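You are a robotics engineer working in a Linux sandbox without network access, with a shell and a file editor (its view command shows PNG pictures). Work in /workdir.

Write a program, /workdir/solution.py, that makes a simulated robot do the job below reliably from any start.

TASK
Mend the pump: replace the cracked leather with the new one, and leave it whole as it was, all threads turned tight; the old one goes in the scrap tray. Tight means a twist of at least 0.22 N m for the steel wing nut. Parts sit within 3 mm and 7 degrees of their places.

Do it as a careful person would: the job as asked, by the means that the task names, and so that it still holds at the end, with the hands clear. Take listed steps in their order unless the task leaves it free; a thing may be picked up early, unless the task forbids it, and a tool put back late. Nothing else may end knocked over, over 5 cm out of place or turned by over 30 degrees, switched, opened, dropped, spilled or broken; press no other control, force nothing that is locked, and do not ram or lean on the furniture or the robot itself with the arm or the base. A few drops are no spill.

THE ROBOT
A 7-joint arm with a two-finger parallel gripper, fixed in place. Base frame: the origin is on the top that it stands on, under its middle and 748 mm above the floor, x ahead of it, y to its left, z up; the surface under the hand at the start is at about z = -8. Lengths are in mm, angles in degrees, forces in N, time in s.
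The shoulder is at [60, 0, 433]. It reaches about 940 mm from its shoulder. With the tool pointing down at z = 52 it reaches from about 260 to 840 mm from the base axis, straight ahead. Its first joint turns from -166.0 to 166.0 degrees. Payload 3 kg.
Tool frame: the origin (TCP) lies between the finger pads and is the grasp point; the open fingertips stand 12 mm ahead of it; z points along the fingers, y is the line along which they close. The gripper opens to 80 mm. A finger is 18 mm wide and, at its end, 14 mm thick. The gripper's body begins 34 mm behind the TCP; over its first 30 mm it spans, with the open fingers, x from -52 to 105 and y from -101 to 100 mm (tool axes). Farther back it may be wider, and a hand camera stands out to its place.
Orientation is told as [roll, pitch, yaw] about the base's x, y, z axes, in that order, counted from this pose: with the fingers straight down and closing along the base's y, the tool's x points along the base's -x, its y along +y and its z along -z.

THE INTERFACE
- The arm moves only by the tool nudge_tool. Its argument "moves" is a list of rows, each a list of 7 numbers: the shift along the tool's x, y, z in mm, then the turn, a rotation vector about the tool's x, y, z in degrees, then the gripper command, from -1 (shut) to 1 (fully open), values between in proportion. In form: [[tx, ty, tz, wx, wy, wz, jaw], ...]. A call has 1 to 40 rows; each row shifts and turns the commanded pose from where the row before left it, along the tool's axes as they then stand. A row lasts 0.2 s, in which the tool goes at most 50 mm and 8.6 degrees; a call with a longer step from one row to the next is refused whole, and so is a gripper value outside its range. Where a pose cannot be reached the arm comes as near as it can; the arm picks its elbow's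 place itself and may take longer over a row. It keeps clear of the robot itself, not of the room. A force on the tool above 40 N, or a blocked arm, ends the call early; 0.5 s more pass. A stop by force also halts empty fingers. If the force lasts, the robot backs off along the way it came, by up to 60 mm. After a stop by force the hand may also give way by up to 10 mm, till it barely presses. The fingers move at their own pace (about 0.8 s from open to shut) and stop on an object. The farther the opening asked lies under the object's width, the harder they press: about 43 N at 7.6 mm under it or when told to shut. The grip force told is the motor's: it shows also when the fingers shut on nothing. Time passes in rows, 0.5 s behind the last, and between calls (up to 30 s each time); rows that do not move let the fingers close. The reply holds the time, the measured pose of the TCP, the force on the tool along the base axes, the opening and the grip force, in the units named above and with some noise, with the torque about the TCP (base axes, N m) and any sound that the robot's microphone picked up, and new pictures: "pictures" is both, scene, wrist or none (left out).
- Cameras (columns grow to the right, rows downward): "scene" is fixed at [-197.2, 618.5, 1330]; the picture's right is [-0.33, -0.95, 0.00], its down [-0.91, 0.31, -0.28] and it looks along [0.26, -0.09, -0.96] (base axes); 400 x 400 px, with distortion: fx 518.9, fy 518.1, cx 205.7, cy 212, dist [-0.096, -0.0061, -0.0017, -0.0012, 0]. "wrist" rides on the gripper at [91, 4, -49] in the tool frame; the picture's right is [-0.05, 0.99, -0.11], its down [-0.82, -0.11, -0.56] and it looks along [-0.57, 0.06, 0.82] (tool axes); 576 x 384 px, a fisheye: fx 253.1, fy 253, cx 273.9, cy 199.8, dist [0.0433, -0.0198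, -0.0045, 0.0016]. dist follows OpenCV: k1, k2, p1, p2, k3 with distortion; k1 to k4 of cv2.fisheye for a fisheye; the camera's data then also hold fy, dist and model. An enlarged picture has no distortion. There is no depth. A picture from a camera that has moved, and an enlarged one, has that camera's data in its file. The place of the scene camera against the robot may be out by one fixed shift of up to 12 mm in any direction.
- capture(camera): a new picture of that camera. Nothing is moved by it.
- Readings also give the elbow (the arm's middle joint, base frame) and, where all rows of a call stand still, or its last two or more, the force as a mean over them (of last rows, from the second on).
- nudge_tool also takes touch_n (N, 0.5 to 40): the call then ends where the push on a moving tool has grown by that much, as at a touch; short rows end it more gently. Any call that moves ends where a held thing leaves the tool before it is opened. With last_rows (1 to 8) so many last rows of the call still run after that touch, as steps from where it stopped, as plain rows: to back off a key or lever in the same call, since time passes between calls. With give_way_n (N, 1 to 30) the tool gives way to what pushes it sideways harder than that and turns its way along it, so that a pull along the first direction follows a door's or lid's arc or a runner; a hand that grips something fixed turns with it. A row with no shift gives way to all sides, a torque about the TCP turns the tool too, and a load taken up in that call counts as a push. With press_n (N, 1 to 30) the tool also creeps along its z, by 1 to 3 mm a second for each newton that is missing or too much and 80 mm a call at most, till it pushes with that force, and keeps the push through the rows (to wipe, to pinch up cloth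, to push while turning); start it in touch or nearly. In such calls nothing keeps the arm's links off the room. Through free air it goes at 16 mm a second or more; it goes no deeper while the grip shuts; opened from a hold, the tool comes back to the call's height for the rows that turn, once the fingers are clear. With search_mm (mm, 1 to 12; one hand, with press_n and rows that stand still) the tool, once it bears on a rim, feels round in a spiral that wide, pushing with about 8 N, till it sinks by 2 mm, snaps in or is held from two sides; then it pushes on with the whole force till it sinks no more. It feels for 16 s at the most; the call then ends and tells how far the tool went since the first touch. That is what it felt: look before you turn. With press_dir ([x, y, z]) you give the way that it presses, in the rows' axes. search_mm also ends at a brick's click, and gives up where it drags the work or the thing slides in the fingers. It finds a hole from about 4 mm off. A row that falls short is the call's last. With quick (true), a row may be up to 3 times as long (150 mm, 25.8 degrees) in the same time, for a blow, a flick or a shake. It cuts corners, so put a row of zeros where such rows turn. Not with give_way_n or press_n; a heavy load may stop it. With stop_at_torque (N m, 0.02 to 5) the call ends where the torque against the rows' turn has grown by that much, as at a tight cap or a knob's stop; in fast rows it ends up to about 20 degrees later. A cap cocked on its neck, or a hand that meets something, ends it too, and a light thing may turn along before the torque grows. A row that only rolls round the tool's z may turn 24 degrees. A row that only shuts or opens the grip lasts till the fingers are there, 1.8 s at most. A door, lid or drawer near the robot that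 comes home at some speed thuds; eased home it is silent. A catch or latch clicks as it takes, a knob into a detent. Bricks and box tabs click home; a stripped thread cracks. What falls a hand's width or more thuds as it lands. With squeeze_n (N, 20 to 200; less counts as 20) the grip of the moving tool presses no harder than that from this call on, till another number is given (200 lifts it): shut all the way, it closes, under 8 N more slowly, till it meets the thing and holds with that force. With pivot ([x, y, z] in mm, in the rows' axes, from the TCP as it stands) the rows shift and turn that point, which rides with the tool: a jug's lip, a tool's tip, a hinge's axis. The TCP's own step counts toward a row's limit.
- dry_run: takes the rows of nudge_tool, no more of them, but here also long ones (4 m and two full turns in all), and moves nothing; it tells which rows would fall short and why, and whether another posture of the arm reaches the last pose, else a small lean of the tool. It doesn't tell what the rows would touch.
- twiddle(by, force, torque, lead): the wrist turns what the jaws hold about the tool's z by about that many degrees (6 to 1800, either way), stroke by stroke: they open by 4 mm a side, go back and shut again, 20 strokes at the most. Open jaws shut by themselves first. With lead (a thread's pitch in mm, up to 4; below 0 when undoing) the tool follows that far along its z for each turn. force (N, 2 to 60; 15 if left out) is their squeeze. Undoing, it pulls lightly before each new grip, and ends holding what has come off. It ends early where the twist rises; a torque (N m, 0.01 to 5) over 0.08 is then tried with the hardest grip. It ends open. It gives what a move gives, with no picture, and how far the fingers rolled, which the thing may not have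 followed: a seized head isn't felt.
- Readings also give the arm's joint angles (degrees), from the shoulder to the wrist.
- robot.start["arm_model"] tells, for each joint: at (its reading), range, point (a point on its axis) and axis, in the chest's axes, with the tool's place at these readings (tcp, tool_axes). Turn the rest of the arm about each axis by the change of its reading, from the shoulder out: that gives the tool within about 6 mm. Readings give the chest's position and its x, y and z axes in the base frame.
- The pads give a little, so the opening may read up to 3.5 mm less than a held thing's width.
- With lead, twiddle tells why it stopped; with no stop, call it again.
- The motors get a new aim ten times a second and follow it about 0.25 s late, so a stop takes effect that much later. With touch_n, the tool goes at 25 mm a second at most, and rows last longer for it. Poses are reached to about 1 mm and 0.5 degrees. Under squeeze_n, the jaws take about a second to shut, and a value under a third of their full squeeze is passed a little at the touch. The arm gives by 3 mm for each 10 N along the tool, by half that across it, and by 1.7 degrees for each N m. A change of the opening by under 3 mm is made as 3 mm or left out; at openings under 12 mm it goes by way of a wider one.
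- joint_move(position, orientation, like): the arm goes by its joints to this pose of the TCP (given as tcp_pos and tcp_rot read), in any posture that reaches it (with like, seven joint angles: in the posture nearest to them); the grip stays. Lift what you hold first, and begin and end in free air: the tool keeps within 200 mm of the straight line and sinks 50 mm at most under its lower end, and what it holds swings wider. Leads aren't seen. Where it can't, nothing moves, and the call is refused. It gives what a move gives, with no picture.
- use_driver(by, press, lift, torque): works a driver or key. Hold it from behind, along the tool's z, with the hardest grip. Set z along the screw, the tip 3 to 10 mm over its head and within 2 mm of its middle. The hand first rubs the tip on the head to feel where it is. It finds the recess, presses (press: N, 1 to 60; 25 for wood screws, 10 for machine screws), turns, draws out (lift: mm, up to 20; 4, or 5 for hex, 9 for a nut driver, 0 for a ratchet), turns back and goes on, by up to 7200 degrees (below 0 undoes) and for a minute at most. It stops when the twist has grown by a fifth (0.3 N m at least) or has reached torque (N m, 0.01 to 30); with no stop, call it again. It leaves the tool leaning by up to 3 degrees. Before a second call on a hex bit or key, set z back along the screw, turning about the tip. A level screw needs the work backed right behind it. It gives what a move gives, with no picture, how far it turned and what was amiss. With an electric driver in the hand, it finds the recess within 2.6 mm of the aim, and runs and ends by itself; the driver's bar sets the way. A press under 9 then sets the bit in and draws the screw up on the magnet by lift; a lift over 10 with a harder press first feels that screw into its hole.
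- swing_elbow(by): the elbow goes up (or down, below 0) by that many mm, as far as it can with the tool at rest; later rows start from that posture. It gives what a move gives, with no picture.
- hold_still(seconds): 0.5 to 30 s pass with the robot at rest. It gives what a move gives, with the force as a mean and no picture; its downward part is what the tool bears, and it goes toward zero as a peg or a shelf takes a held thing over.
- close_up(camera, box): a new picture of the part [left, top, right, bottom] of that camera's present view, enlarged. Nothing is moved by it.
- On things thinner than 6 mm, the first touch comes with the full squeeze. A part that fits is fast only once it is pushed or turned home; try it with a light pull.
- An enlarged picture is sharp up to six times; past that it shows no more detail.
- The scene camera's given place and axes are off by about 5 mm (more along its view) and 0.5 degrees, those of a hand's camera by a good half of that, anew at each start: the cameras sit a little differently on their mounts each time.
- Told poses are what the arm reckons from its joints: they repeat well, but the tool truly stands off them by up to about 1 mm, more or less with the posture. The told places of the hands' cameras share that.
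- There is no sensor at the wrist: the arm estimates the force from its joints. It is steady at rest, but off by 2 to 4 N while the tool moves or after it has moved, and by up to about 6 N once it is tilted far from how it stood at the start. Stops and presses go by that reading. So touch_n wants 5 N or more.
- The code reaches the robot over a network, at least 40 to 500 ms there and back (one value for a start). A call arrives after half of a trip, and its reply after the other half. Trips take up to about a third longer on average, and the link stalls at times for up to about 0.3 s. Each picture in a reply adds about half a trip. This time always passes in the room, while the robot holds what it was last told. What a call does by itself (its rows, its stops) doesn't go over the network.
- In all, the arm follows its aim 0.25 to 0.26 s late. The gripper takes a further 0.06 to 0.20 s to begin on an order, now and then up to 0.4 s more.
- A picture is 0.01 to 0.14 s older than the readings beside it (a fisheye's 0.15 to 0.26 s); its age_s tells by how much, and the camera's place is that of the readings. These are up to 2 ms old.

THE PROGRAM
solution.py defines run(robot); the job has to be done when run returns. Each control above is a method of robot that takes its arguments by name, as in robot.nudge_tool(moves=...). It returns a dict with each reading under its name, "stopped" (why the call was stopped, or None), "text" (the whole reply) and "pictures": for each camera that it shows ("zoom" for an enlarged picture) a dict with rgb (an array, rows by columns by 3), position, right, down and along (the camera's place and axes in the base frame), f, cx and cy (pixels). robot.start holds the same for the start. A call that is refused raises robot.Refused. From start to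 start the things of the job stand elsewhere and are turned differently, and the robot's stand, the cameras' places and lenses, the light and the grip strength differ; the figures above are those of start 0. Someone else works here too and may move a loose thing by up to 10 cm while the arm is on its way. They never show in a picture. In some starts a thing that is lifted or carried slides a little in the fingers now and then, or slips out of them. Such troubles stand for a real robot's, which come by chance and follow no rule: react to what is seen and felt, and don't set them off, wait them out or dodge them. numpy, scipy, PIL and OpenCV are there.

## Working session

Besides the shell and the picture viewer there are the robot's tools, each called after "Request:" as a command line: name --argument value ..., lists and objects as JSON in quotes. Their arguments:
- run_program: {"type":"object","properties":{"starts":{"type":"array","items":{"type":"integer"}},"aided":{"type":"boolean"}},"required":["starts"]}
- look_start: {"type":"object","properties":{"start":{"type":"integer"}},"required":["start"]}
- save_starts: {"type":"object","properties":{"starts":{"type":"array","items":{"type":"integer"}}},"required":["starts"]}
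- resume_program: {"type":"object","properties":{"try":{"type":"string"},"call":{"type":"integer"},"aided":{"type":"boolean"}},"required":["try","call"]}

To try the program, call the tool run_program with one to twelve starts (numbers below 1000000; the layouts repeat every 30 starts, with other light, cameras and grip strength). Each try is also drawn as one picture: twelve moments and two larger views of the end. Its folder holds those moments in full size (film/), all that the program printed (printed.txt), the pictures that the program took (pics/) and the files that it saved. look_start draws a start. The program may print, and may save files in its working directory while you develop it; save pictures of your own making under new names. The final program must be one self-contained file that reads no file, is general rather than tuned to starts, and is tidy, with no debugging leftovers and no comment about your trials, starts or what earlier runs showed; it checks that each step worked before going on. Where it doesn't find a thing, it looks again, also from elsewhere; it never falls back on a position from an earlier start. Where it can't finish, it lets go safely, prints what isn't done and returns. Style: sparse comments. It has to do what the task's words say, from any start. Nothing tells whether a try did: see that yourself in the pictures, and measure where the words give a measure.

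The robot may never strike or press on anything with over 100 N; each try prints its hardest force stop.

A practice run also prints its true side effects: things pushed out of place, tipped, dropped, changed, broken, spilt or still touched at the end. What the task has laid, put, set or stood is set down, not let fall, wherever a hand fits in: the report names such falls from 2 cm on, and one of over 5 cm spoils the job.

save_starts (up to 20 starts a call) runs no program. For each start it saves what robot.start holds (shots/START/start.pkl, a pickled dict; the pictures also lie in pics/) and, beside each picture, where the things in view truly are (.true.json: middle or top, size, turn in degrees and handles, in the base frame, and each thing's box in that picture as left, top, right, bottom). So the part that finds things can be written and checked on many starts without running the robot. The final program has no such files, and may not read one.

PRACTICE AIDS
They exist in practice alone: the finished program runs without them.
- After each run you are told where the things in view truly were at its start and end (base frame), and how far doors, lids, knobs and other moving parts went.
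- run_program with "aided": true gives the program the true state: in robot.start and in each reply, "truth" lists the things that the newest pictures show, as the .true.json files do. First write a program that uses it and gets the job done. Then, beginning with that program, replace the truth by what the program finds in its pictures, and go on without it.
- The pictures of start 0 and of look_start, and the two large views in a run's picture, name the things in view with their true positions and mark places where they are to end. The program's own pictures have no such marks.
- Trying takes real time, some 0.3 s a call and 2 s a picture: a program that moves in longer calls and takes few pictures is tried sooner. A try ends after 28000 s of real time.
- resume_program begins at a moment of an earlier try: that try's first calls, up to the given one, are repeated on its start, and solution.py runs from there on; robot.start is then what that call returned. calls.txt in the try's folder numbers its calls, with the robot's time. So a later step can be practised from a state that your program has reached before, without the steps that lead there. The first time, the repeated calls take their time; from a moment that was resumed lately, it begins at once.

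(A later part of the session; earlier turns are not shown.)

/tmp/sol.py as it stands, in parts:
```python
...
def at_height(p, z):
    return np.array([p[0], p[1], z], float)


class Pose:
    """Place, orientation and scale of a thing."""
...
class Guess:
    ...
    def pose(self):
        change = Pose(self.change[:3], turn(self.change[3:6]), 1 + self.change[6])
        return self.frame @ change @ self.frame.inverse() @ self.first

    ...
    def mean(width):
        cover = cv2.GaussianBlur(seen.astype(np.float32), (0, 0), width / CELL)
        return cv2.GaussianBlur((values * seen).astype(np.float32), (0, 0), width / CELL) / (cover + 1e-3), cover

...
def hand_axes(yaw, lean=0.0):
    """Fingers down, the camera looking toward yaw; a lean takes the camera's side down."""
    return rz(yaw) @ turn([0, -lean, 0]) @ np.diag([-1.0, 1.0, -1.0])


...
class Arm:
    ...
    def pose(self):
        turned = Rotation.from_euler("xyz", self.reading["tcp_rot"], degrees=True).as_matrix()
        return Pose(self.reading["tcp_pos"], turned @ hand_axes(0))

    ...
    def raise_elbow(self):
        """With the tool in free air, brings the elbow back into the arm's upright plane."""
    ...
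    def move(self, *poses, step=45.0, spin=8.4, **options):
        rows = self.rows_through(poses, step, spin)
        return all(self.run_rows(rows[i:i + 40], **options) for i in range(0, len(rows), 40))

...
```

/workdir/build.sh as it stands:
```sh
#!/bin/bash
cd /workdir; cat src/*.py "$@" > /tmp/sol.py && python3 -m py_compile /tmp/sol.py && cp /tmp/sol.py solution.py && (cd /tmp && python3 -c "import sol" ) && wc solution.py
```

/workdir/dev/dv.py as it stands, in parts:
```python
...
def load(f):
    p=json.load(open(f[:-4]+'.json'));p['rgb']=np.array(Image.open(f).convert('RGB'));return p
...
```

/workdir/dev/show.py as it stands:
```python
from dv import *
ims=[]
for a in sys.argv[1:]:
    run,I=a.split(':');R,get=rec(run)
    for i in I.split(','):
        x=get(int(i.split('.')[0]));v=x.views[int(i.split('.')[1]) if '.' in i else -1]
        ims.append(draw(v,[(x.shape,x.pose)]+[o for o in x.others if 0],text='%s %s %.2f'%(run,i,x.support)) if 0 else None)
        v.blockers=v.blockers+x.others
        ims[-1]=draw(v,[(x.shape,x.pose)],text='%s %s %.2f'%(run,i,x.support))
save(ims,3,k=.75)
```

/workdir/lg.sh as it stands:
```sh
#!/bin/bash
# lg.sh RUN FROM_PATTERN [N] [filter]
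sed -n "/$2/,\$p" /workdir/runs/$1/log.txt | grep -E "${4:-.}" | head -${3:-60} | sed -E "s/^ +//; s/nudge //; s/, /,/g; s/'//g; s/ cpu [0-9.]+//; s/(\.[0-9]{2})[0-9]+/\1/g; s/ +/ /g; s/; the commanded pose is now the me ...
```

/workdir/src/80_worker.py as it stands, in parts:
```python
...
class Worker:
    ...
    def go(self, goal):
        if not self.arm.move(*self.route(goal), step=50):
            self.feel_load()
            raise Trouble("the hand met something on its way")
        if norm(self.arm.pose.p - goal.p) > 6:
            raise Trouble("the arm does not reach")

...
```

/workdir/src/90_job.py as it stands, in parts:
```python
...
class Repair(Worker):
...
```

Request:
run_program --starts '[1,2,3,4,5,6]' --aided true

```text
start 1: the program ran to its end; ended at 518 s after 306 calls; force stops 0; side effects: none; picture: runs/024_start1/film.png
truly, at the start (base frame, mm): hand pump foot middle [225.0, 459.0, 63.0], turned -126.0 degrees; new leather middle [-11.0, 255.0, 14.0], turned -134.0 degrees; brass pump barrel middle [214.0, 467.0, 73.0], turned -126.0 degrees; blue pump head middle [201.0, 477.0, 133.0], turned -126.0 degrees; steel wing nut middle [246.0, 510.0, 130.0], turned -126.0 degrees; steel wing nut middle [183.0, 423.0, 130.0], turned -126.0 degrees; scrap top [386.0, 601.0, -1.0], turned -121.0 degrees; hand pump leaflet middle [486.0, 312.0, 128.0], turned -158.0 degrees
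truly, at the end (base frame, mm): hand pump foot middle [225.0, 459.0, 63.0], turned -126.0 degrees; new leather middle [-11.0, 255.0, 14.0], turned -134.0 degrees; brass pump barrel middle [214.0, 467.0, 73.0], turned -126.0 degrees; blue pump head middle [201.0, 477.0, 133.0], turned -126.0 degrees; steel wing nut middle [246.0, 510.0, 130.0], turned -23.0 degrees; steel wing nut middle [183.0, 423.0, 130.0], turned -126.0 degrees; scrap top [386.0, 601.0, -1.0], turned -121.0 degrees; scrap tray middle [386.0, 601.0, 9.0], turned -121.0 degrees; hand pump leaflet middle [486.0, 312.0, 128.0], turned -158.0 degrees

start 2: the program ran to its end; ended at 476 s after 257 calls; force stops 0; side effects: none; picture: runs/024_start2/film.png
truly, at the start (base frame, mm): hand pump foot middle [294.0, 424.0, 70.0], turned -80.0 degrees; new leather middle [222.0, 132.0, 19.0], turned -92.0 degrees; brass pump barrel middle [280.0, 421.0, 80.0], turned -80.0 degrees; blue pump head middle [263.0, 418.0, 142.0], turned -80.0 degrees; steel wing nut middle [271.0, 476.0, 139.0], turned -80.0 degrees; steel wing nut middle [290.0, 366.0, 139.0], turned -80.0 degrees; scrap top [233.0, 621.0, 3.0], turned -84.0 degrees
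truly, at the end (base frame, mm): hand pump foot middle [294.0, 424.0, 70.0], turned -80.0 degrees; new leather middle [222.0, 132.0, 19.0], turned -92.0 degrees; brass pump barrel middle [280.0, 421.0, 80.0], turned -80.0 degrees; blue pump head middle [263.0, 418.0, 142.0], turned -80.0 degrees; steel wing nut middle [271.0, 476.0, 139.0], turned -60.0 degrees; steel wing nut middle [290.0, 366.0, 139.0], turned -80.0 degrees; scrap top [233.0, 621.0, 3.0], turned -84.0 degrees; scrap tray middle [233.0, 621.0, 13.0], turned -84.0 degrees; hand pump leaflet middle [517.0, 384.0, 132.0], turned -90.0 degrees

start 3: the program ran to its end; ended at 510 s after 313 calls; force stops 0; side effects: none; picture: runs/024_start3/film.png
truly, at the start (base frame, mm): hand pump foot middle [172.0, 490.0, 63.0], turned -141.0 degrees; new leather middle [-74.0, 302.0, 12.0], turned -136.0 degrees; brass pump barrel middle [163.0, 501.0, 73.0], turned -141.0 degrees; blue pump head middle [152.0, 515.0, 136.0], turned -142.0 degrees; steel wing nut middle [207.0, 536.0, 132.0], turned -141.0 degrees; steel wing nut middle [119.0, 466.0, 132.0], turned -141.0 degrees; scrap top [298.0, 621.0, -4.0], turned -141.0 degrees; hand pump leaflet middle [382.0, 319.0, 124.0], turned -121.0 degrees; scrap tray middle [298.0, 621.0, 5.0], turned -141.0 degrees
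truly, at the end (base frame, mm): hand pump foot middle [172.0, 490.0, 63.0], turned -141.0 degrees; new leather middle [-74.0, 302.0, 12.0], turned -136.0 degrees; brass pump barrel middle [163.0, 501.0, 73.0], turned -141.0 degrees; blue pump head middle [152.0, 515.0, 136.0], turned -142.0 degrees; steel wing nut middle [207.0, 536.0, 132.0], turned 122.0 degrees; steel wing nut middle [119.0, 466.0, 132.0], turned -141.0 degrees; cracked leather middle [163.0, 501.0, 41.0], turned -141.0 degrees; scrap top [298.0, 621.0, -4.0], turned -141.0 degrees; scrap tray middle [298.0, 621.0, 5.0], turned -141.0 degrees; hand pump leaflet middle [382.0, 319.0, 124.0], turned -121.0 degrees

start 4: the program ran to its end; ended at 588 s after 328 calls; force stops 0; side effects: none; picture: runs/024_start4/film.png
truly, at the start (base frame, mm): hand pump foot middle [389.0, -276.0, 70.0], turned 129.0 degrees; new leather middle [228.0, -21.0, 15.0], turned 130.0 degrees; brass pump barrel middle [400.0, -267.0, 81.0], turned 129.0 degrees; blue pump head middle [414.0, -255.0, 147.0], turned 129.0 degrees; steel wing nut middle [437.0, -312.0, 143.0], turned 129.0 degrees; steel wing nut middle [362.0, -221.0, 143.0], turned 129.0 degrees; scrap top [548.0, -423.0, 0.0], turned 122.0 degrees; hand pump leaflet middle [210.0, -446.0, 128.0], turned 121.0 degrees
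truly, at the end (base frame, mm): hand pump foot middle [388.0, -276.0, 70.0], turned 129.0 degrees; new leather middle [228.0, -21.0, 15.0], turned 130.0 degrees; brass pump barrel middle [399.0, -267.0, 81.0], turned 129.0 degrees; blue pump head middle [414.0, -255.0, 147.0], turned 129.0 degrees; steel wing nut middle [437.0, -312.0, 143.0], turned 139.0 degrees; steel wing nut middle [362.0, -221.0, 143.0], turned 129.0 degrees; scrap top [548.0, -423.0, 0.0], turned 122.0 degrees; scrap tray middle [548.0, -423.0, 11.0], turned 122.0 degrees; hand pump leaflet middle [210.0, -446.0, 128.0], turned 121.0 degrees

start 5: the program ran to its end; ended at 449 s after 282 calls; force stops 0; side effects: none; picture: runs/024_start5/film.png
truly, at the start (base frame, mm): hand pump foot middle [379.0, 234.0, 76.0], turned -179.0 degrees; new leather middle [68.0, 276.0, 20.0], turned -178.0 degrees; brass pump barrel middle [378.0, 249.0, 86.0], turned -179.0 degrees; blue pump head middle [378.0, 267.0, 153.0], turned -179.0 degrees; steel wing nut middle [438.0, 250.0, 149.0], turned -179.0 degrees; steel wing nut middle [319.0, 247.0, 149.0], turned -179.0 degrees; scrap top [569.0, 257.0, 4.0], turned 174.0 degrees; hand pump leaflet middle [441.0, -31.0, 132.0], turned 170.0 degrees; scrap tray middle [569.0, 257.0, 15.0], turned 174.0 degrees
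truly, at the end (base frame, mm): hand pump foot middle [379.0, 234.0, 76.0], turned -179.0 degrees; new leather middle [68.0, 276.0, 20.0], turned -178.0 degrees; brass pump barrel middle [378.0, 249.0, 86.0], turned -179.0 degrees; blue pump head middle [378.0, 267.0, 153.0], turned -179.0 degrees; steel wing nut middle [438.0, 250.0, 149.0], turned 126.0 degrees; steel wing nut middle [319.0, 247.0, 149.0], turned -179.0 degrees; scrap top [569.0, 257.0, 4.0], turned 174.0 degrees; scrap tray middle [569.0, 257.0, 15.0], turned 174.0 degrees; hand pump leaflet middle [441.0, -31.0, 132.0], turned 170.0 degrees

start 6: the program ran to its end; ended at 447 s after 280 calls; force stops 0; side effects: pp nut is still touched; picture: runs/024_start6/film.png
truly, at the start (base frame, mm): hand pump foot middle [553.0, 132.0, 64.0], turned -157.0 degrees; new leather middle [300.0, -29.0, 14.0], turned -134.0 degrees; brass pump barrel middle [548.0, 145.0, 74.0], turned -157.0 degrees; blue pump head middle [541.0, 160.0, 135.0], turned -157.0 degrees; steel wing nut middle [598.0, 166.0, 132.0], turned -157.0 degrees; steel wing nut middle [498.0, 123.0, 132.0], turned -157.0 degrees; scrap top [701.0, 349.0, -1.0], turned -148.0 degrees
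truly, at the end (base frame, mm): hand pump foot middle [553.0, 132.0, 64.0], turned -157.0 degrees; new leather middle [300.0, -29.0, 14.0], turned -134.0 degrees; brass pump barrel middle [548.0, 145.0, 74.0], turned -157.0 degrees; blue pump head middle [541.0, 160.0, 135.0], turned -157.0 degrees; steel wing nut middle [601.0, 167.0, 149.0], turned 23.0 degrees; steel wing nut middle [498.0, 123.0, 132.0], turned -157.0 degrees; scrap top [701.0, 349.0, -1.0], turned -148.0 degrees; hand pump leaflet middle [739.0, 3.0, 128.0], turned -135.0 degrees; scrap tray middle [701.0, 349.0, 9.0], turned -148.0 degrees; spares board middle [300.0, -29.0, -1.0], turned -134.0 degrees
 1083, in insert
    raise Trouble(f"the {thing.name} does not go into its place")
<run_path>.Trouble: the second wing nut does not go into its place
```

```bash
cd /workdir && for s in 1 2 3 4 5; do echo "== $s"; ./lg.sh 024_start$s "undo sec" 175 "turn_nut|= [-0-9]+\.[0-9]|> lift 4|TORQUE|torque grew|park|> insert|tighten" 170 | sed -E 's/\{stop_at_torque: 0.45\} t [0-9.]+ \[[^]]*\] \[[^]]*\] F \[[^]]*\]//; s/ second wing nut//; s/> //; s/stopped in//; s/: TORQUE//' | tr '\n' ';' | cut -c1-900; echo; done; ./lg.sh 024_start6 "> fit_nut" 42 . 150
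```

```text
== 1
= 7.99e-12;turn_nut 30 5 1.4;turn_nut 1130.0;= 1160.60;turn_nut 301.3 7;lift 4 6;lift 4 7;= 1461.91;turn_nut 362.3 7;lift 4 6;lift 4 7;= 1824.42;turn_nut 361.3 7;lift 4 6;lift 4 7;= 2185.93;turn_nut 362.0 7;lift 4 6;park 35;= 0.33;insert 12.3 8.4;= 3.03;= -0.66;tighten;= 2548.20;turn_nut -900;= 1450.81;turn_nut -900;= 550.15;turn_nut -250.2;= 299.75;turn_nut -720 5;# 297 40  Tz 0.21 o 19.2 g 2.0  row 21;# 298 11  Tz 0.55 o 18.2 g 14.3  row 2;= 123.03;

== 2
= 0.0;turn_nut 30 5 1.4;turn_nut 1130.0;= 1160.35;turn_nut 302.7 7;lift 4 6;lift 4 7;= 1463.22;turn_nut 362.9 7;lift 4 6;lift 4 7;= 1826.25;turn_nut 363.6 7;lift 4 6;park 35;= -0.41;insert 12.7 7.5;= 5.91;= -0.05;tighten;= 1869.74;turn_nut -900;= 969.11;turn_nut -669.1;= 299.61;turn_nut -720 5;# 248 40  Tz 0.68 o 19.8 g 12.7  row 28;# 249 11  Tz 1.08 o 18.0 g 37.4  row 3;= -78.72;

== 3
= 7.99e-12;turn_nut 30 5 1.4;turn_nut 1130.0;= 1160.58;turn_nut 299.2 7;lift 4 6;lift 4 7;= 1459.90;turn_nut 362.8 7;lift 4 6;lift 4 7;= 1823.18;turn_nut 362.5 7;lift 4 6;lift 4 7;= 1955.41;turn_nut 362.9 7;lift 4 6;park 35;= -0.71;insert 12.8 8.0;= 3.65;= 1.11;tighten;= 2563.26;turn_nut -900;= 1662.72;turn_nut -900;= 762.39;turn_nut -462.4;= 299.76;turn_nut -720 5;# 304 40  Tz 0.74 o 17.6 g 30.2  row 29;# 305 11  Tz 0.86 o 17.2 g 28.4  row 3;= 112.18;

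== 4
= 7.99e-12;turn_nut 30 5 1.4;turn_nut 1130.0;= 1160.42;turn_nut 303.2 7;lift 4 6;lift 4 7;= 1463.79;turn_nut 364.4 7;lift 4 6;lift 4 7;= 1828.48;turn_nut 363.9 7;lift 4 6;lift 4 7;= 2192.46;turn_nut 364.5 7;lift 4 6;park 35;= 0.25;insert 13.4 9.2;= 3.94;= 2.78;= 3.34;= 4.53;= 0.02;tighten;= 2330.58;turn_nut -900;= 1430.18;turn_nut -900;= 529.87;turn_nut -229.9;= 299.65;turn_nut -720 5;# 319 40  Tz 0.41 o 19.9 g 9.2  row 38;# 320 11  Tz 0.7 o 21.0 g 16.1  row 3;= -25.32;

== 5
= 2.39e-11;turn_nut 30 5 1.4;turn_nut 1130.0;= 1159.99;turn_nut 304.7 7;lift 4 6;lift 4 7;= 1465.02;turn_nut 365.2 7;lift 4 6;lift 4 7;= 1656.77;turn_nut 364.3 7;lift 4 6;park 35;= -0.20;insert 13.7 7.4;= 5.66;= 4.76;= 5.27;= 0.28;tighten;= 2021.15;turn_nut -900;= 1120.73;turn_nut -820.7;= 299.50;turn_nut -720 5;# 273 40  Tz 0.38 o 21.1 g 12.2  row 21;= -31.61;

> fit_nut second wing nut
> rise
# 213 10 t 379.2 [495.6,280.6,306.4] [0.0,0.2,61.3] F [0.1,-0.9,-0.1] Tz -0.05 o 28.1 g 0.2
> inspect second wing nut
> visit 250
# 215 6 t 381.2 [498.0,293.7,195.2] [0.2,0.0,61.3] F [-0.3,-2.3,-0.4] Tz -0.15 o 28.1 g 0.0
LOC 23 NUT moved [ 0.2 0.6 -0. ] [216] sup 0.66 err [0.4 0.3 0.2] yaw -0.5 tilt 0.0/0
= True
> take second wing nut
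> plan_grasp second wing nut
# 218 1 t 382.4 [498.0,293.6,195.4] [0.2,0.0,61.3] F [-0.3,-2.1,-0.5] Tz -0.15 o 28.1 g 0.1
# 219 7 t 384.5 [494.9,281.6,54.7] [0.3,0.1,60.7] F [-0.4,-0.8,1.1] Tz 0.0 o 28.1 g 0.1
LOC 24 NUT moved [ 0. 0.1 -0. ] [220] sup 0.81 err [0.4 0.4 0.2] yaw -0.3 tilt 0.0/0
# 221 1 t 385.6 [496.3,281.2,54.9] [0.3,0.1,60.7] F [-1.0,-0.8,-0.5] Tz 0.02 o 28.1 g 0.0
# 222 2 {touch_n: 8} t 388.0 [495.8,281.4,9.5] [-0.2,0.0,60.7] F [0.3,-0.3,-0.4] Tz 0.02 o 28.1 g 0.1
# 223 1 {squeeze_n: 60} t 389.1 [495.9,281.5,9.6] [-0.2,0.0,60.7] F [0.4,-0.4,0.0] Tz 0.03 o 15.9 g 31.2
> insert 12.5 9.7
# 224 22 t 394.3 [597.5,165.5,180.1] [-0.3,0.1,-157.2] F [0.7,0.1,-1.1] Tz -0.12 o 15.9 g 31.0
LOC 25 FOOT moved [ 0. -1. 0.] [225] sup 0.53 err [ 0.3 -0.6 1. ] yaw 0.3 tilt 0.0/0
# 226 1 t 395.5 [597.6,165.8,179.9] [-0.3,0.1,-156.8] F [0.1,-1.4,-1.0] Tz -0.14 o 15.9 g 31.2
# 227 1 {touch_n: 8} t 397.3 [598.1,165.2,152.7] [-0.3,0.2,-156.8] F [-0.9,-1.3,-0.6] Tz 0.05 o 15.9 g 31.4
> see_load
LOC 26 NUT held [ 0. 0.1 13.8] [228] sup 0.78 err [-0. 0.1 0. ] yaw 0.7 tilt 0.4/0
LOC 27 NUT held [-1. 0.2 14.4] [228] sup 0.76 err [-0.8 -0.4 -0.6] yaw 0.6 tilt 0.4/0
LOC 28 FOOT moved [1.3 0.6 0. ] [228] sup 0.49 err [ 1.5 -0. 1. ] yaw -0.3 tilt 0.0/0
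# 229 1 t 398.6 [599.8,164.4,150.5] [0.1,-0.2,-157.8] F [-1.1,-0.7,-0.4] Tz -0.08 o 15.9 g 30.9
# 230 1 t 399.4 [599.1,166.0,151.6] [0.1,-0.2,-157.8] F [-0.4,-1.0,-0.6] Tz -0.2 o 15.9 g 31.2
# 231 1 t 400.2 [600.1,164.6,150.4] [0.1,-0.2,-157.8] F [-0.4,-2.0,0.0] Tz -0.06 o 15.9 g 31.3
> lower 15.5
# 232 9 {touch_n: 6} t 402.1 [599.7,164.6,147.8] [0.1,-0.2,-157.8] F [1.1,-0.7,0.0] Tz -0.02 o 15.9 g 30.9 touch
= 2.75
# 233 2 t 403.2 [600.1,164.7,153.0] [0.1,-0.2,-157.8] F [0.4,-0.1,-1.3] Tz -0.16 o 15.9 g 30.8
# 234 1 t 404.0 [600.0,164.6,152.9] [-0.3,0.1,-157.8] F [-0.1,-0.6,-1.6] Tz -0.13 o 15.9 g 31.2
# 235 1 {touch_n: 8} t 404.9 [600.0,164.5,152.9] [-0.3,0.1,-157.8] F [-0.1,-0.6,-1.6] Tz -0.13 o 15.9 g 30.6
> see_load
LOC 29 NUT held [ 0. 0. 13.8] [236] sup 0.73 err [ 0. -0.5 0.1] yaw 0.5 tilt 0.4/0
LOC 30 NUT held [ 0.2 0. 13.6] [236] sup 0.73 err [ 0.3 -0.4 0.3] yaw 0.6 tilt 0.4/0
LOC 31 FOOT moved [ 1.6 2. -0. ] [236] sup 0.66 err [3.1 1.9 1. ] yaw -0.3 tilt 0.0/0
# 237 1 t 406.2 [600.9,166.4,150.9] [0.2,0.1,-157.5] F [-0.6,-1.1,0.3] Tz -0.08 o 15.9 g 31.3
# 238 1 t 407.1 [601.1,167.8,150.8] [0.2,0.1,-157.5] F [-0.5,-1.7,-0.8] Tz -0.03 o 16.1 g 31.6
# 239 1 t 407.9 [601.4,166.5,151.0] [0.2,0.2,-157.5] F [-0.3,-0.7,-1.3] Tz -0.02 o 15.9 g 31.1
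> lower 15.5
```

```bash
cd /workdir && for s in 1 2 3 4 5; do ./lg.sh 024_start$s "> insert" 200 "LOC.*FOOT|tighten" 100 | sed '/tighten/,$d'; echo; done; cd dev; python3 show.py 024_start6:25,28,31,26; grep -h "LOC 0 " ../runs/024_start?/log.txt | cut -c1-120
```

```text
LOC 22 FOOT moved [-0. -0.1 -0. ] [199] sup 0.55 err [-0.5 -0.5 0.8] yaw 0.1 tilt 0.0/0
LOC 25 FOOT moved [1.5 1.8 0. ] [202] sup 0.60 err [1. 1.2 0.8] yaw 0.1 tilt 0.0/0
LOC 28 FOOT moved [-1.4 -1.7 0. ] [208] sup 0.45 err [-0.5 -0.5 0.8] yaw 0.1 tilt 0.0/0

LOC 19 FOOT moved [-0.4 0.5 -0. ] [166] sup 0.48 err [-0.8 -0.3 0.4] yaw 0.1 tilt 0.0/0
LOC 22 FOOT moved [ 0.1 -1.5 -0. ] [169] sup 0.49 err [-0.7 -1.7 0.4] yaw 0.2 tilt 0.0/0
LOC 25 FOOT moved [0.2 1.4 0. ] [175] sup 0.51 err [-0.5 -0.4 0.4] yaw 0.0 tilt 0.0/0

LOC 22 FOOT moved [-0. -0.5 -0. ] [200] sup 0.54 err [0.4 0.5 0.9] yaw -0.5 tilt 0.0/0
LOC 25 FOOT moved [-0.1 0. 0. ] [203] sup 0.44 err [0.2 0.6 0.9] yaw -0.6 tilt 0.0/0
LOC 28 FOOT moved [ 0.5 -0.3 -0. ] [211] sup 0.53 err [0.8 0.3 0.9] yaw 0.1 tilt 0.0/0

LOC 22 FOOT moved [-0.3 -0.5 0. ] [199] sup 0.44 err [0. 0.8 0.6] yaw 1.0 tilt 0.1/0
LOC 25 FOOT moved [ 1.5 -1.4 0. ] [202] sup 0.46 err [ 1.5 -0.7 0.6] yaw 0.8 tilt 0.1/0
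LOC 28 FOOT moved [ 0.1 -0.1 -0. ] [210] sup 0.38 err [ 1.5 -0.7 0.6] yaw 0.8 tilt 0.1/0
LOC 31 FOOT moved [ 0. -0. -0.] [217] sup 0.39 err [ 1.5 -0.7 0.6] yaw 0.6 tilt 0.1/0
LOC 34 FOOT moved [ 0.2 -0.2 -0. ] [225] sup 0.43 err [ 1.7 -0.9 0.6] yaw 0.7 tilt 0.1/0
LOC 37 FOOT moved [-1.3 2.1 0. ] [231] sup 0.41 err [0.3 1.2 0.6] yaw 0.2 tilt 0.1/0

LOC 19 FOOT moved [-0.2 -0.2 -0. ] [169] sup 0.53 err [-1. -0.3 0.6] yaw 0.5 tilt 0.0/0
LOC 22 FOOT moved [-0.1 -0. 0. ] [172] sup 0.54 err [-1.1 -0.3 0.6] yaw 0.4 tilt 0.0/0
LOC 25 FOOT moved [1.5 0.2 0. ] [178] sup 0.58 err [ 0.4 -0.2 0.6] yaw 0.3 tilt 0.0/0
LOC 28 FOOT moved [ 0.1 0. -0. ] [186] sup 0.53 err [ 0.5 -0.1 0.6] yaw 0.3 tilt 0.0/0
LOC 31 FOOT moved [ 0.2 -0. -0. ] [194] sup 0.60 err [ 0.6 -0.2 0.6] yaw 0.0 tilt 0.0/0

   LOC 0 PUMP moved [-6.3  2.4  2.9] [6, 9, 12, 15] sup 0.35 err [-21.7  14.9   2.7] yaw 179.9 tilt 0.0/0 cpu 2.8
   LOC 0 PUMP moved [4.3 2.1 3.4] [6, 9, 12, 15] sup 0.47 err [-26.9  -5.2  -0.8] yaw 179.9 tilt 0.0/0 cpu 2.5
   LOC 0 PUMP moved [ 2.1 -5.   1.5] [6, 9, 12, 15] sup 0.39 err [-16.1  21.5   4. ] yaw 178.9 tilt 0.0/0 cpu 2.5
   LOC 0 PUMP moved [-5.2  9.3  4.8] [6, 9, 12, 15] sup 0.52 err [0.  0.5 3.5] yaw 0.5 tilt 0.0/0 cpu 2.8
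   LOC 0 PUMP moved [-16.1   5.5   6.3] [6, 9, 12, 15] sup 0.43 err [-1.4 28.8  0.8] yaw -179.8 tilt 0.0/0 cpu 2.8
   LOC 0 PUMP moved [ 7.5 10.8 -0.3] [6, 9, 12, 15] sup 0.53 err [-9.7 24.9  0.1] yaw 180.0 tilt 0.0/0 cpu 2.5
```

View /workdir/v/a.png

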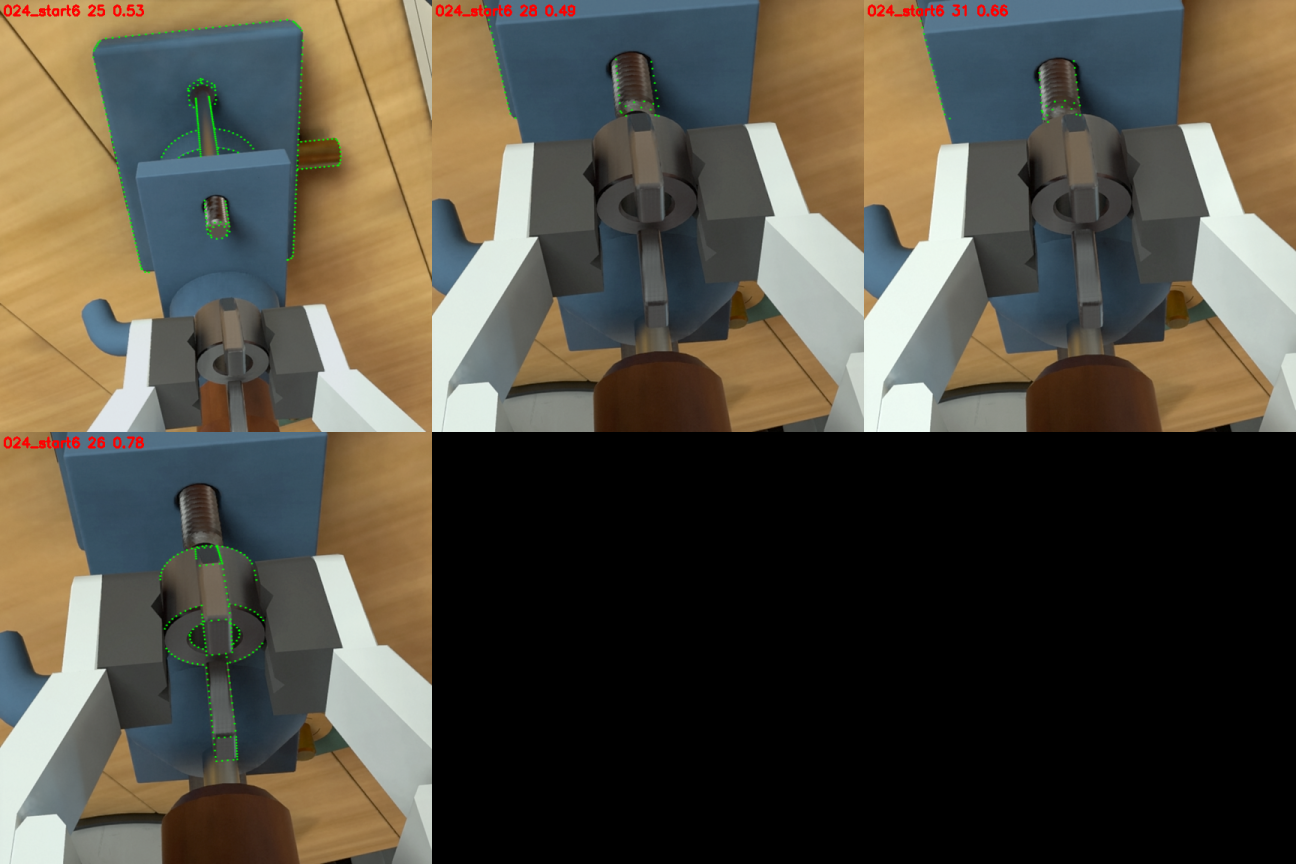

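```bash
cd /workdir && cat > dev/e20.py <<'E'


def run(robot):
    import pickle
    J=Repair(robot);a=J.arm;rng=np.random.default_rng(1);D=[]
    a.move(Pose(at_height(a.aim.p,380),a.aim.R));J.go(Pose([520,250,330],hand_axes(40)));a.raise_elbow()
    cmd=a.pose
    for i in range(130):
        d=rng.normal(size=3)*[0.3,0.7,1.5,0.7,8][i//26]
        if i//26==3:d[2]=[6,-6][i%2]
        a.reading=robot.nudge_tool(moves=[[*d.tolist(),0,0,0,1]]);cmd=cmd@Pose(d)
        D.append((cmd.p,a.pose.p,a.reading['tcp_rot'],a.reading['joint angles']))
    pickle.dump(D,open('d.pkl','wb'))
E
./build.sh dev/e20.py
```

```text
 1301  7128 63423 solution.py
```

Request:
run_program --starts '[6]' --aided true

```text
start 6: the program ran to its end; ended at 112 s after 132 calls; force stops 0; side effects: none; picture: runs/025_start6/film.png
truly, at the start (base frame, mm): hand pump foot middle [553.0, 132.0, 64.0], turned -157.0 degrees; new leather middle [300.0, -29.0, 14.0], turned -134.0 degrees; brass pump barrel middle [548.0, 145.0, 74.0], turned -157.0 degrees; blue pump head middle [541.0, 160.0, 135.0], turned -157.0 degrees; steel wing nut middle [598.0, 166.0, 132.0], turned -157.0 degrees; steel wing nut middle [498.0, 123.0, 132.0], turned -157.0 degrees; scrap top [701.0, 349.0, -1.0], turned -148.0 degrees
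truly, at the end (base frame, mm): hand pump foot middle [553.0, 132.0, 64.0], turned -157.0 degrees; new leather middle [300.0, -29.0, 14.0], turned -134.0 degrees; brass pump barrel middle [548.0, 145.0, 74.0], turned -157.0 degrees; blue pump head middle [541.0, 160.0, 135.0], turned -157.0 degrees; steel wing nut middle [598.0, 166.0, 132.0], turned -157.0 degrees; steel wing nut middle [498.0, 123.0, 132.0], turned -157.0 degrees; scrap top [701.0, 349.0, -1.0], turned -148.0 degrees; scrap tray middle [701.0, 349.0, 9.0], turned -148.0 degrees
```

```bash
cd /workdir && python3 - <<'E'
import pickle,numpy as np
np.set_printoptions(precision=2,suppress=True,linewidth=160)
D=pickle.load(open('runs/025_start6/d.pkl','rb'));c=np.array([d[0] for d in D]);p=np.array([d[1] for d in D]);e=p-c
dc=np.diff(c,axis=0);dp=np.diff(p,axis=0)
for k in range(5):
    s=slice(26*k,26*k+25)
    print(k,'err mean',e[1:][s].mean(0),'sd',e[1:][s].std(0),'gain',[round(np.polyfit(dc[s,j],dp[s,j],1)[0],2) for j in range(3)],'ac',[round(np.corrcoef(e[1:][s,j],e[:-1][s,j])[0,1],2) for j in range(3)])
for i in list(range(0,14))+list(range(30,42)):print(dc[i],dp[i],e[i+1],D[i+1][2])
E
```

```text
0 err mean [-0.47  0.25  0.13] sd [0.34 0.29 0.22] gain [np.float64(1.08), np.float64(1.22), np.float64(0.46)] ac [np.float64(0.53), np.float64(0.12), np.float64(0.5)]
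1 err mean [-0.63  0.42 -0.08] sd [0.3  0.3  0.33] gain [np.float64(1.15), np.float64(0.8), np.float64(1.24)] ac [np.float64(-0.04), np.float64(0.01), np.float64(-0.27)]
2 err mean [-0.63  0.42 -0.04] sd [0.32 0.3  0.35] gain [np.float64(0.95), np.float64(0.98), np.float64(1.06)] ac [np.float64(-0.12), np.float64(0.28), np.float64(0.4)]
3 err mean [-0.53  0.19 -0.12] sd [0.26 0.23 0.3 ] gain [np.float64(0.99), np.float64(1.0), np.float64(0.95)] ac [np.float64(-0.05), np.float64(0.14), np.float64(-0.22)]
4 err mean [-0.74 -0.09 -0.14] sd [0.31 0.28 0.39] gain [np.float64(0.99), np.float64(1.01), np.float64(0.98)] ac [np.float64(-0.1), np.float64(0.07), np.float64(0.11)]
[ 0.13  0.46 -0.14] [ 0.4  0.8 -0.3] [0.01 0.42 0.13] [-0.1, 0.3, 39.9]
[ 0.01  0.24 -0.11] [ 0.  -0.1  0. ] [0.   0.08 0.24] [-0.1, 0.3, 39.9]
[-0.07 -0.05 -0.16] [0. 0. 0.] [0.08 0.13 0.41] [-0.1, 0.3, 39.9]
[0.2  0.1  0.14] [0. 0. 0.] [-0.13  0.03  0.26] [-0.1, 0.3, 39.9]
[-0.15 -0.11  0.09] [-0.8  0.2  0.1] [-0.78  0.33  0.28] [-0.1, 0.2, 39.9]
[ 0.23  0.09 -0.  ] [ 0.2 -0.2 -0.1] [-0.81  0.04  0.18] [-0.1, 0.3, 39.9]
[-0.19  0.35 -0.3 ] [0. 0. 0.] [-0.62 -0.31  0.48] [-0.1, 0.3, 39.9]
[0.99 0.09 0.05] [ 1.3  0.9 -0.2] [-0.31  0.51  0.23] [-0.1, 0.3, 39.9]
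[ 0.06  0.13 -0.07] [-0.1 -0.1  0. ] [-0.47  0.28  0.3 ] [-0.1, 0.3, 39.9]
[-0.27 -0.66  0.12] [-0.1 -1.1 -0.1] [-0.29 -0.16  0.08] [-0.1, 0.2, 39.9]
[-0.6  -0.24 -0.2 ] [-0.9  0.5  0.2] [-0.6   0.58  0.48] [-0.1, 0.3, 39.9]
[ 0.44 -0.28 -0.05] [ 1.  -0.1 -0.1] [-0.03  0.76  0.43] [-0.1, 0.2, 39.9]
[ 0.21 -0.3   0.21] [ 0.  -0.2 -0.1] [-0.25  0.87  0.12] [-0.1, 0.3, 39.9]
[ 0.2  -0.2   0.03] [-0.7 -0.7 -0.1] [-1.14  0.37 -0.  ] [-0.1, 0.3, 39.9]
[-0.33  0.69  1.57] [-0.3 -0.1  1.4] [-0.76  0.12 -0.38] [-0.1, 0.2, 39.9]
[0.06 0.08 1.  ] [0.2 0.  1.2] [-0.63  0.03 -0.18] [-0.1, 0.2, 39.9]
[ 0.11 -0.5  -0.6 ] [ 0.  -0.1 -0.1] [-0.74  0.44  0.33] [-0.1, 0.3, 39.9]
[-0.24  0.41 -0.85] [-0.1  0.  -1.4] [-0.6   0.02 -0.22] [-0.1, 0.3, 39.9]
[ 0.19 -0.64  1.06] [0.1 0.1 1.5] [-0.69  0.76  0.22] [-0.1, 0.2, 39.9]
[-0.89 -0.85  0.49] [-0.8 -1.3  0.6] [-0.6   0.31  0.33] [-0.1, 0.2, 39.9]
[ 0.01 -0.17 -0.6 ] [ 0.  -0.1 -1.1] [-0.61  0.38 -0.17] [-0.1, 0.3, 39.9]
[-0.02 -0.01  0.5 ] [0.1 0.  1.2] [-0.49  0.38  0.53] [-0.1, 0.2, 39.9]
[ 0.21 -0.77 -0.46] [-0.4 -1.  -1.4] [-1.1   0.15 -0.41] [-0.1, 0.3, 39.9]
[-0.13 -1.5   1.73] [ 0.5 -1.2  2.4] [-0.47  0.45  0.26] [-0.1, 0.2, 39.9]
[-1.47  1.09  0.7 ] [-1.8  0.6 -0.3] [-0.8  -0.05 -0.75] [-0.1, 0.3, 39.9]
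[0.41 0.88 0.58] [0.2 1.  1.2] [-1.01  0.07 -0.13] [-0.1, 0.3, 39.9]
```

```bash
cd /workdir; ./lg.sh 024_start5 "turn_nut second wing nut -720" 14 . 260;  ./lg.sh 024_start1 "turn_nut second wing nut -720" 12 . 200
```

```text
> turn_nut second wing nut -720 5
# 261 3 t 408.6 [437.2,249.8,177.1] [0.0,-0.1,-145.8] F [0.6,-0.7,0.4] Tz 0.03 o 20.7 g 0.1
# 262 6 t 410.4 [437.6,249.9,177.2] [0.2,0.1,89.0] F [0.6,-1.5,1.6] Tz 0.0 o 20.7 g 0.1
# 263 1 {touch_n: 8} t 411.4 [437.9,249.3,165.2] [0.2,0.1,89.2] F [0.1,-1.2,0.9] Tz 0.05 o 20.7 g 0.1
# 264 27 {stop_at_torque: 0.45} t 417.4 [437.7,249.4,165.1] [-0.1,0.0,-41.7] F [1.4,-1.3,1.2] Tz -0.08 o 21.1 g 1.0
# 265 3 t 418.6 [437.7,248.9,177.6] [0.0,-0.1,-25.7] F [-0.8,-0.6,0.5] Tz -0.17 o 20.7 g 0.0
# 266 9 t 420.9 [437.8,248.9,177.2] [0.0,0.3,174.4] F [1.0,-1.8,-1.1] Tz -0.05 o 20.7 g 0.0
# 267 1 {touch_n: 8} t 422.0 [437.8,248.9,165.0] [-0.1,0.3,173.9] F [1.1,-1.8,1.0] Tz 0.08 o 20.7 g 0.2
# 268 40 {stop_at_torque: 0.45} t 430.6 [437.7,249.1,164.7] [0.2,0.0,-22.4] F [1.2,0.6,-0.5] Tz -0.1 o 21.1 g 1.4
# 269 4 {stop_at_torque: 0.45} t 432.0 [437.8,249.4,164.7] [0.3,0.0,-41.9] F [1.5,-0.7,-0.6] Tz 0.01 o 20.7 g 0.5
# 270 3 t 433.2 [437.1,248.7,176.2] [-0.1,-0.1,-25.8] F [1.5,-1.6,-0.4] Tz 0.0 o 20.7 g 0.1
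# 271 9 t 435.5 [437.8,249.3,176.8] [0.3,-0.2,174.3] F [1.2,-0.4,-0.4] Tz 0.04 o 20.7 g 0.0
# 272 1 {touch_n: 8} t 436.6 [437.9,248.9,164.5] [-0.3,-0.2,173.8] F [1.1,-0.5,1.1] Tz 0.06 o 20.7 g 0.1
# 273 40 {stop_at_torque: 0.45} t 441.2 [438.2,249.2,163.9] [0.1,-0.1,83.2] F [0.8,-0.9,1.9] Tz 0.38 o 21.1 g 12.2 stopped in row 21: TORQUE
> turn_nut second wing nut -720 5
# 290 3 t 487.0 [245.3,510.2,156.1] [-0.1,-0.1,-3.4] F [0.1,-0.6,-0.5] Tz 0.12 o 18.5 g 0.2
# 291 7 t 489.1 [244.9,510.3,156.2] [-0.2,0.2,151.5] F [3.5,-0.2,-1.0] Tz 0.22 o 18.5 g 0.1
# 292 1 {touch_n: 8} t 490.2 [244.7,510.0,144.8] [-0.2,0.2,150.9] F [3.2,1.7,-1.1] Tz 0.15 o 18.5 g 0.0
# 293 32 {stop_at_torque: 0.45} t 497.3 [245.5,510.5,144.7] [0.0,0.0,-4.7] F [1.8,-2.8,0.2] Tz 0.17 o 18.5 g 1.1
# 294 3 t 498.6 [245.3,509.9,155.5] [0.0,0.0,11.3] F [1.0,0.0,-0.1] Tz 0.04 o 18.5 g 0.2
# 295 9 t 501.0 [244.9,510.3,155.4] [-0.1,0.1,-148.3] F [2.5,-2.5,-0.5] Tz 0.08 o 18.5 g 0.1
# 296 1 {touch_n: 8} t 502.2 [245.5,510.5,144.8] [0.0,0.0,-148.7] F [-0.3,-0.4,0.2] Tz 0.21 o 18.5 g 0.0
# 297 40 {stop_at_torque: 0.45} t 507.0 [245.3,510.2,144.4] [0.0,0.1,117.4] F [-0.3,0.0,-1.4] Tz 0.21 o 19.2 g 2.0 stopped in row 21: TORQUE
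# 298 11 {stop_at_torque: 0.45} t 508.0 [245.1,510.3,144.4] [0.0,0.1,118.3] F [1.2,-1.0,-2.6] Tz 0.55 o 18.2 g 14.3 stopped in row 2: TORQUE
# 299 3 t 509.8 [245.3,510.0,155.2] [-0.1,0.2,133.3] F [2.2,-1.2,-1.6] Tz 0.03 o 18.9 g 0.0
= False
```

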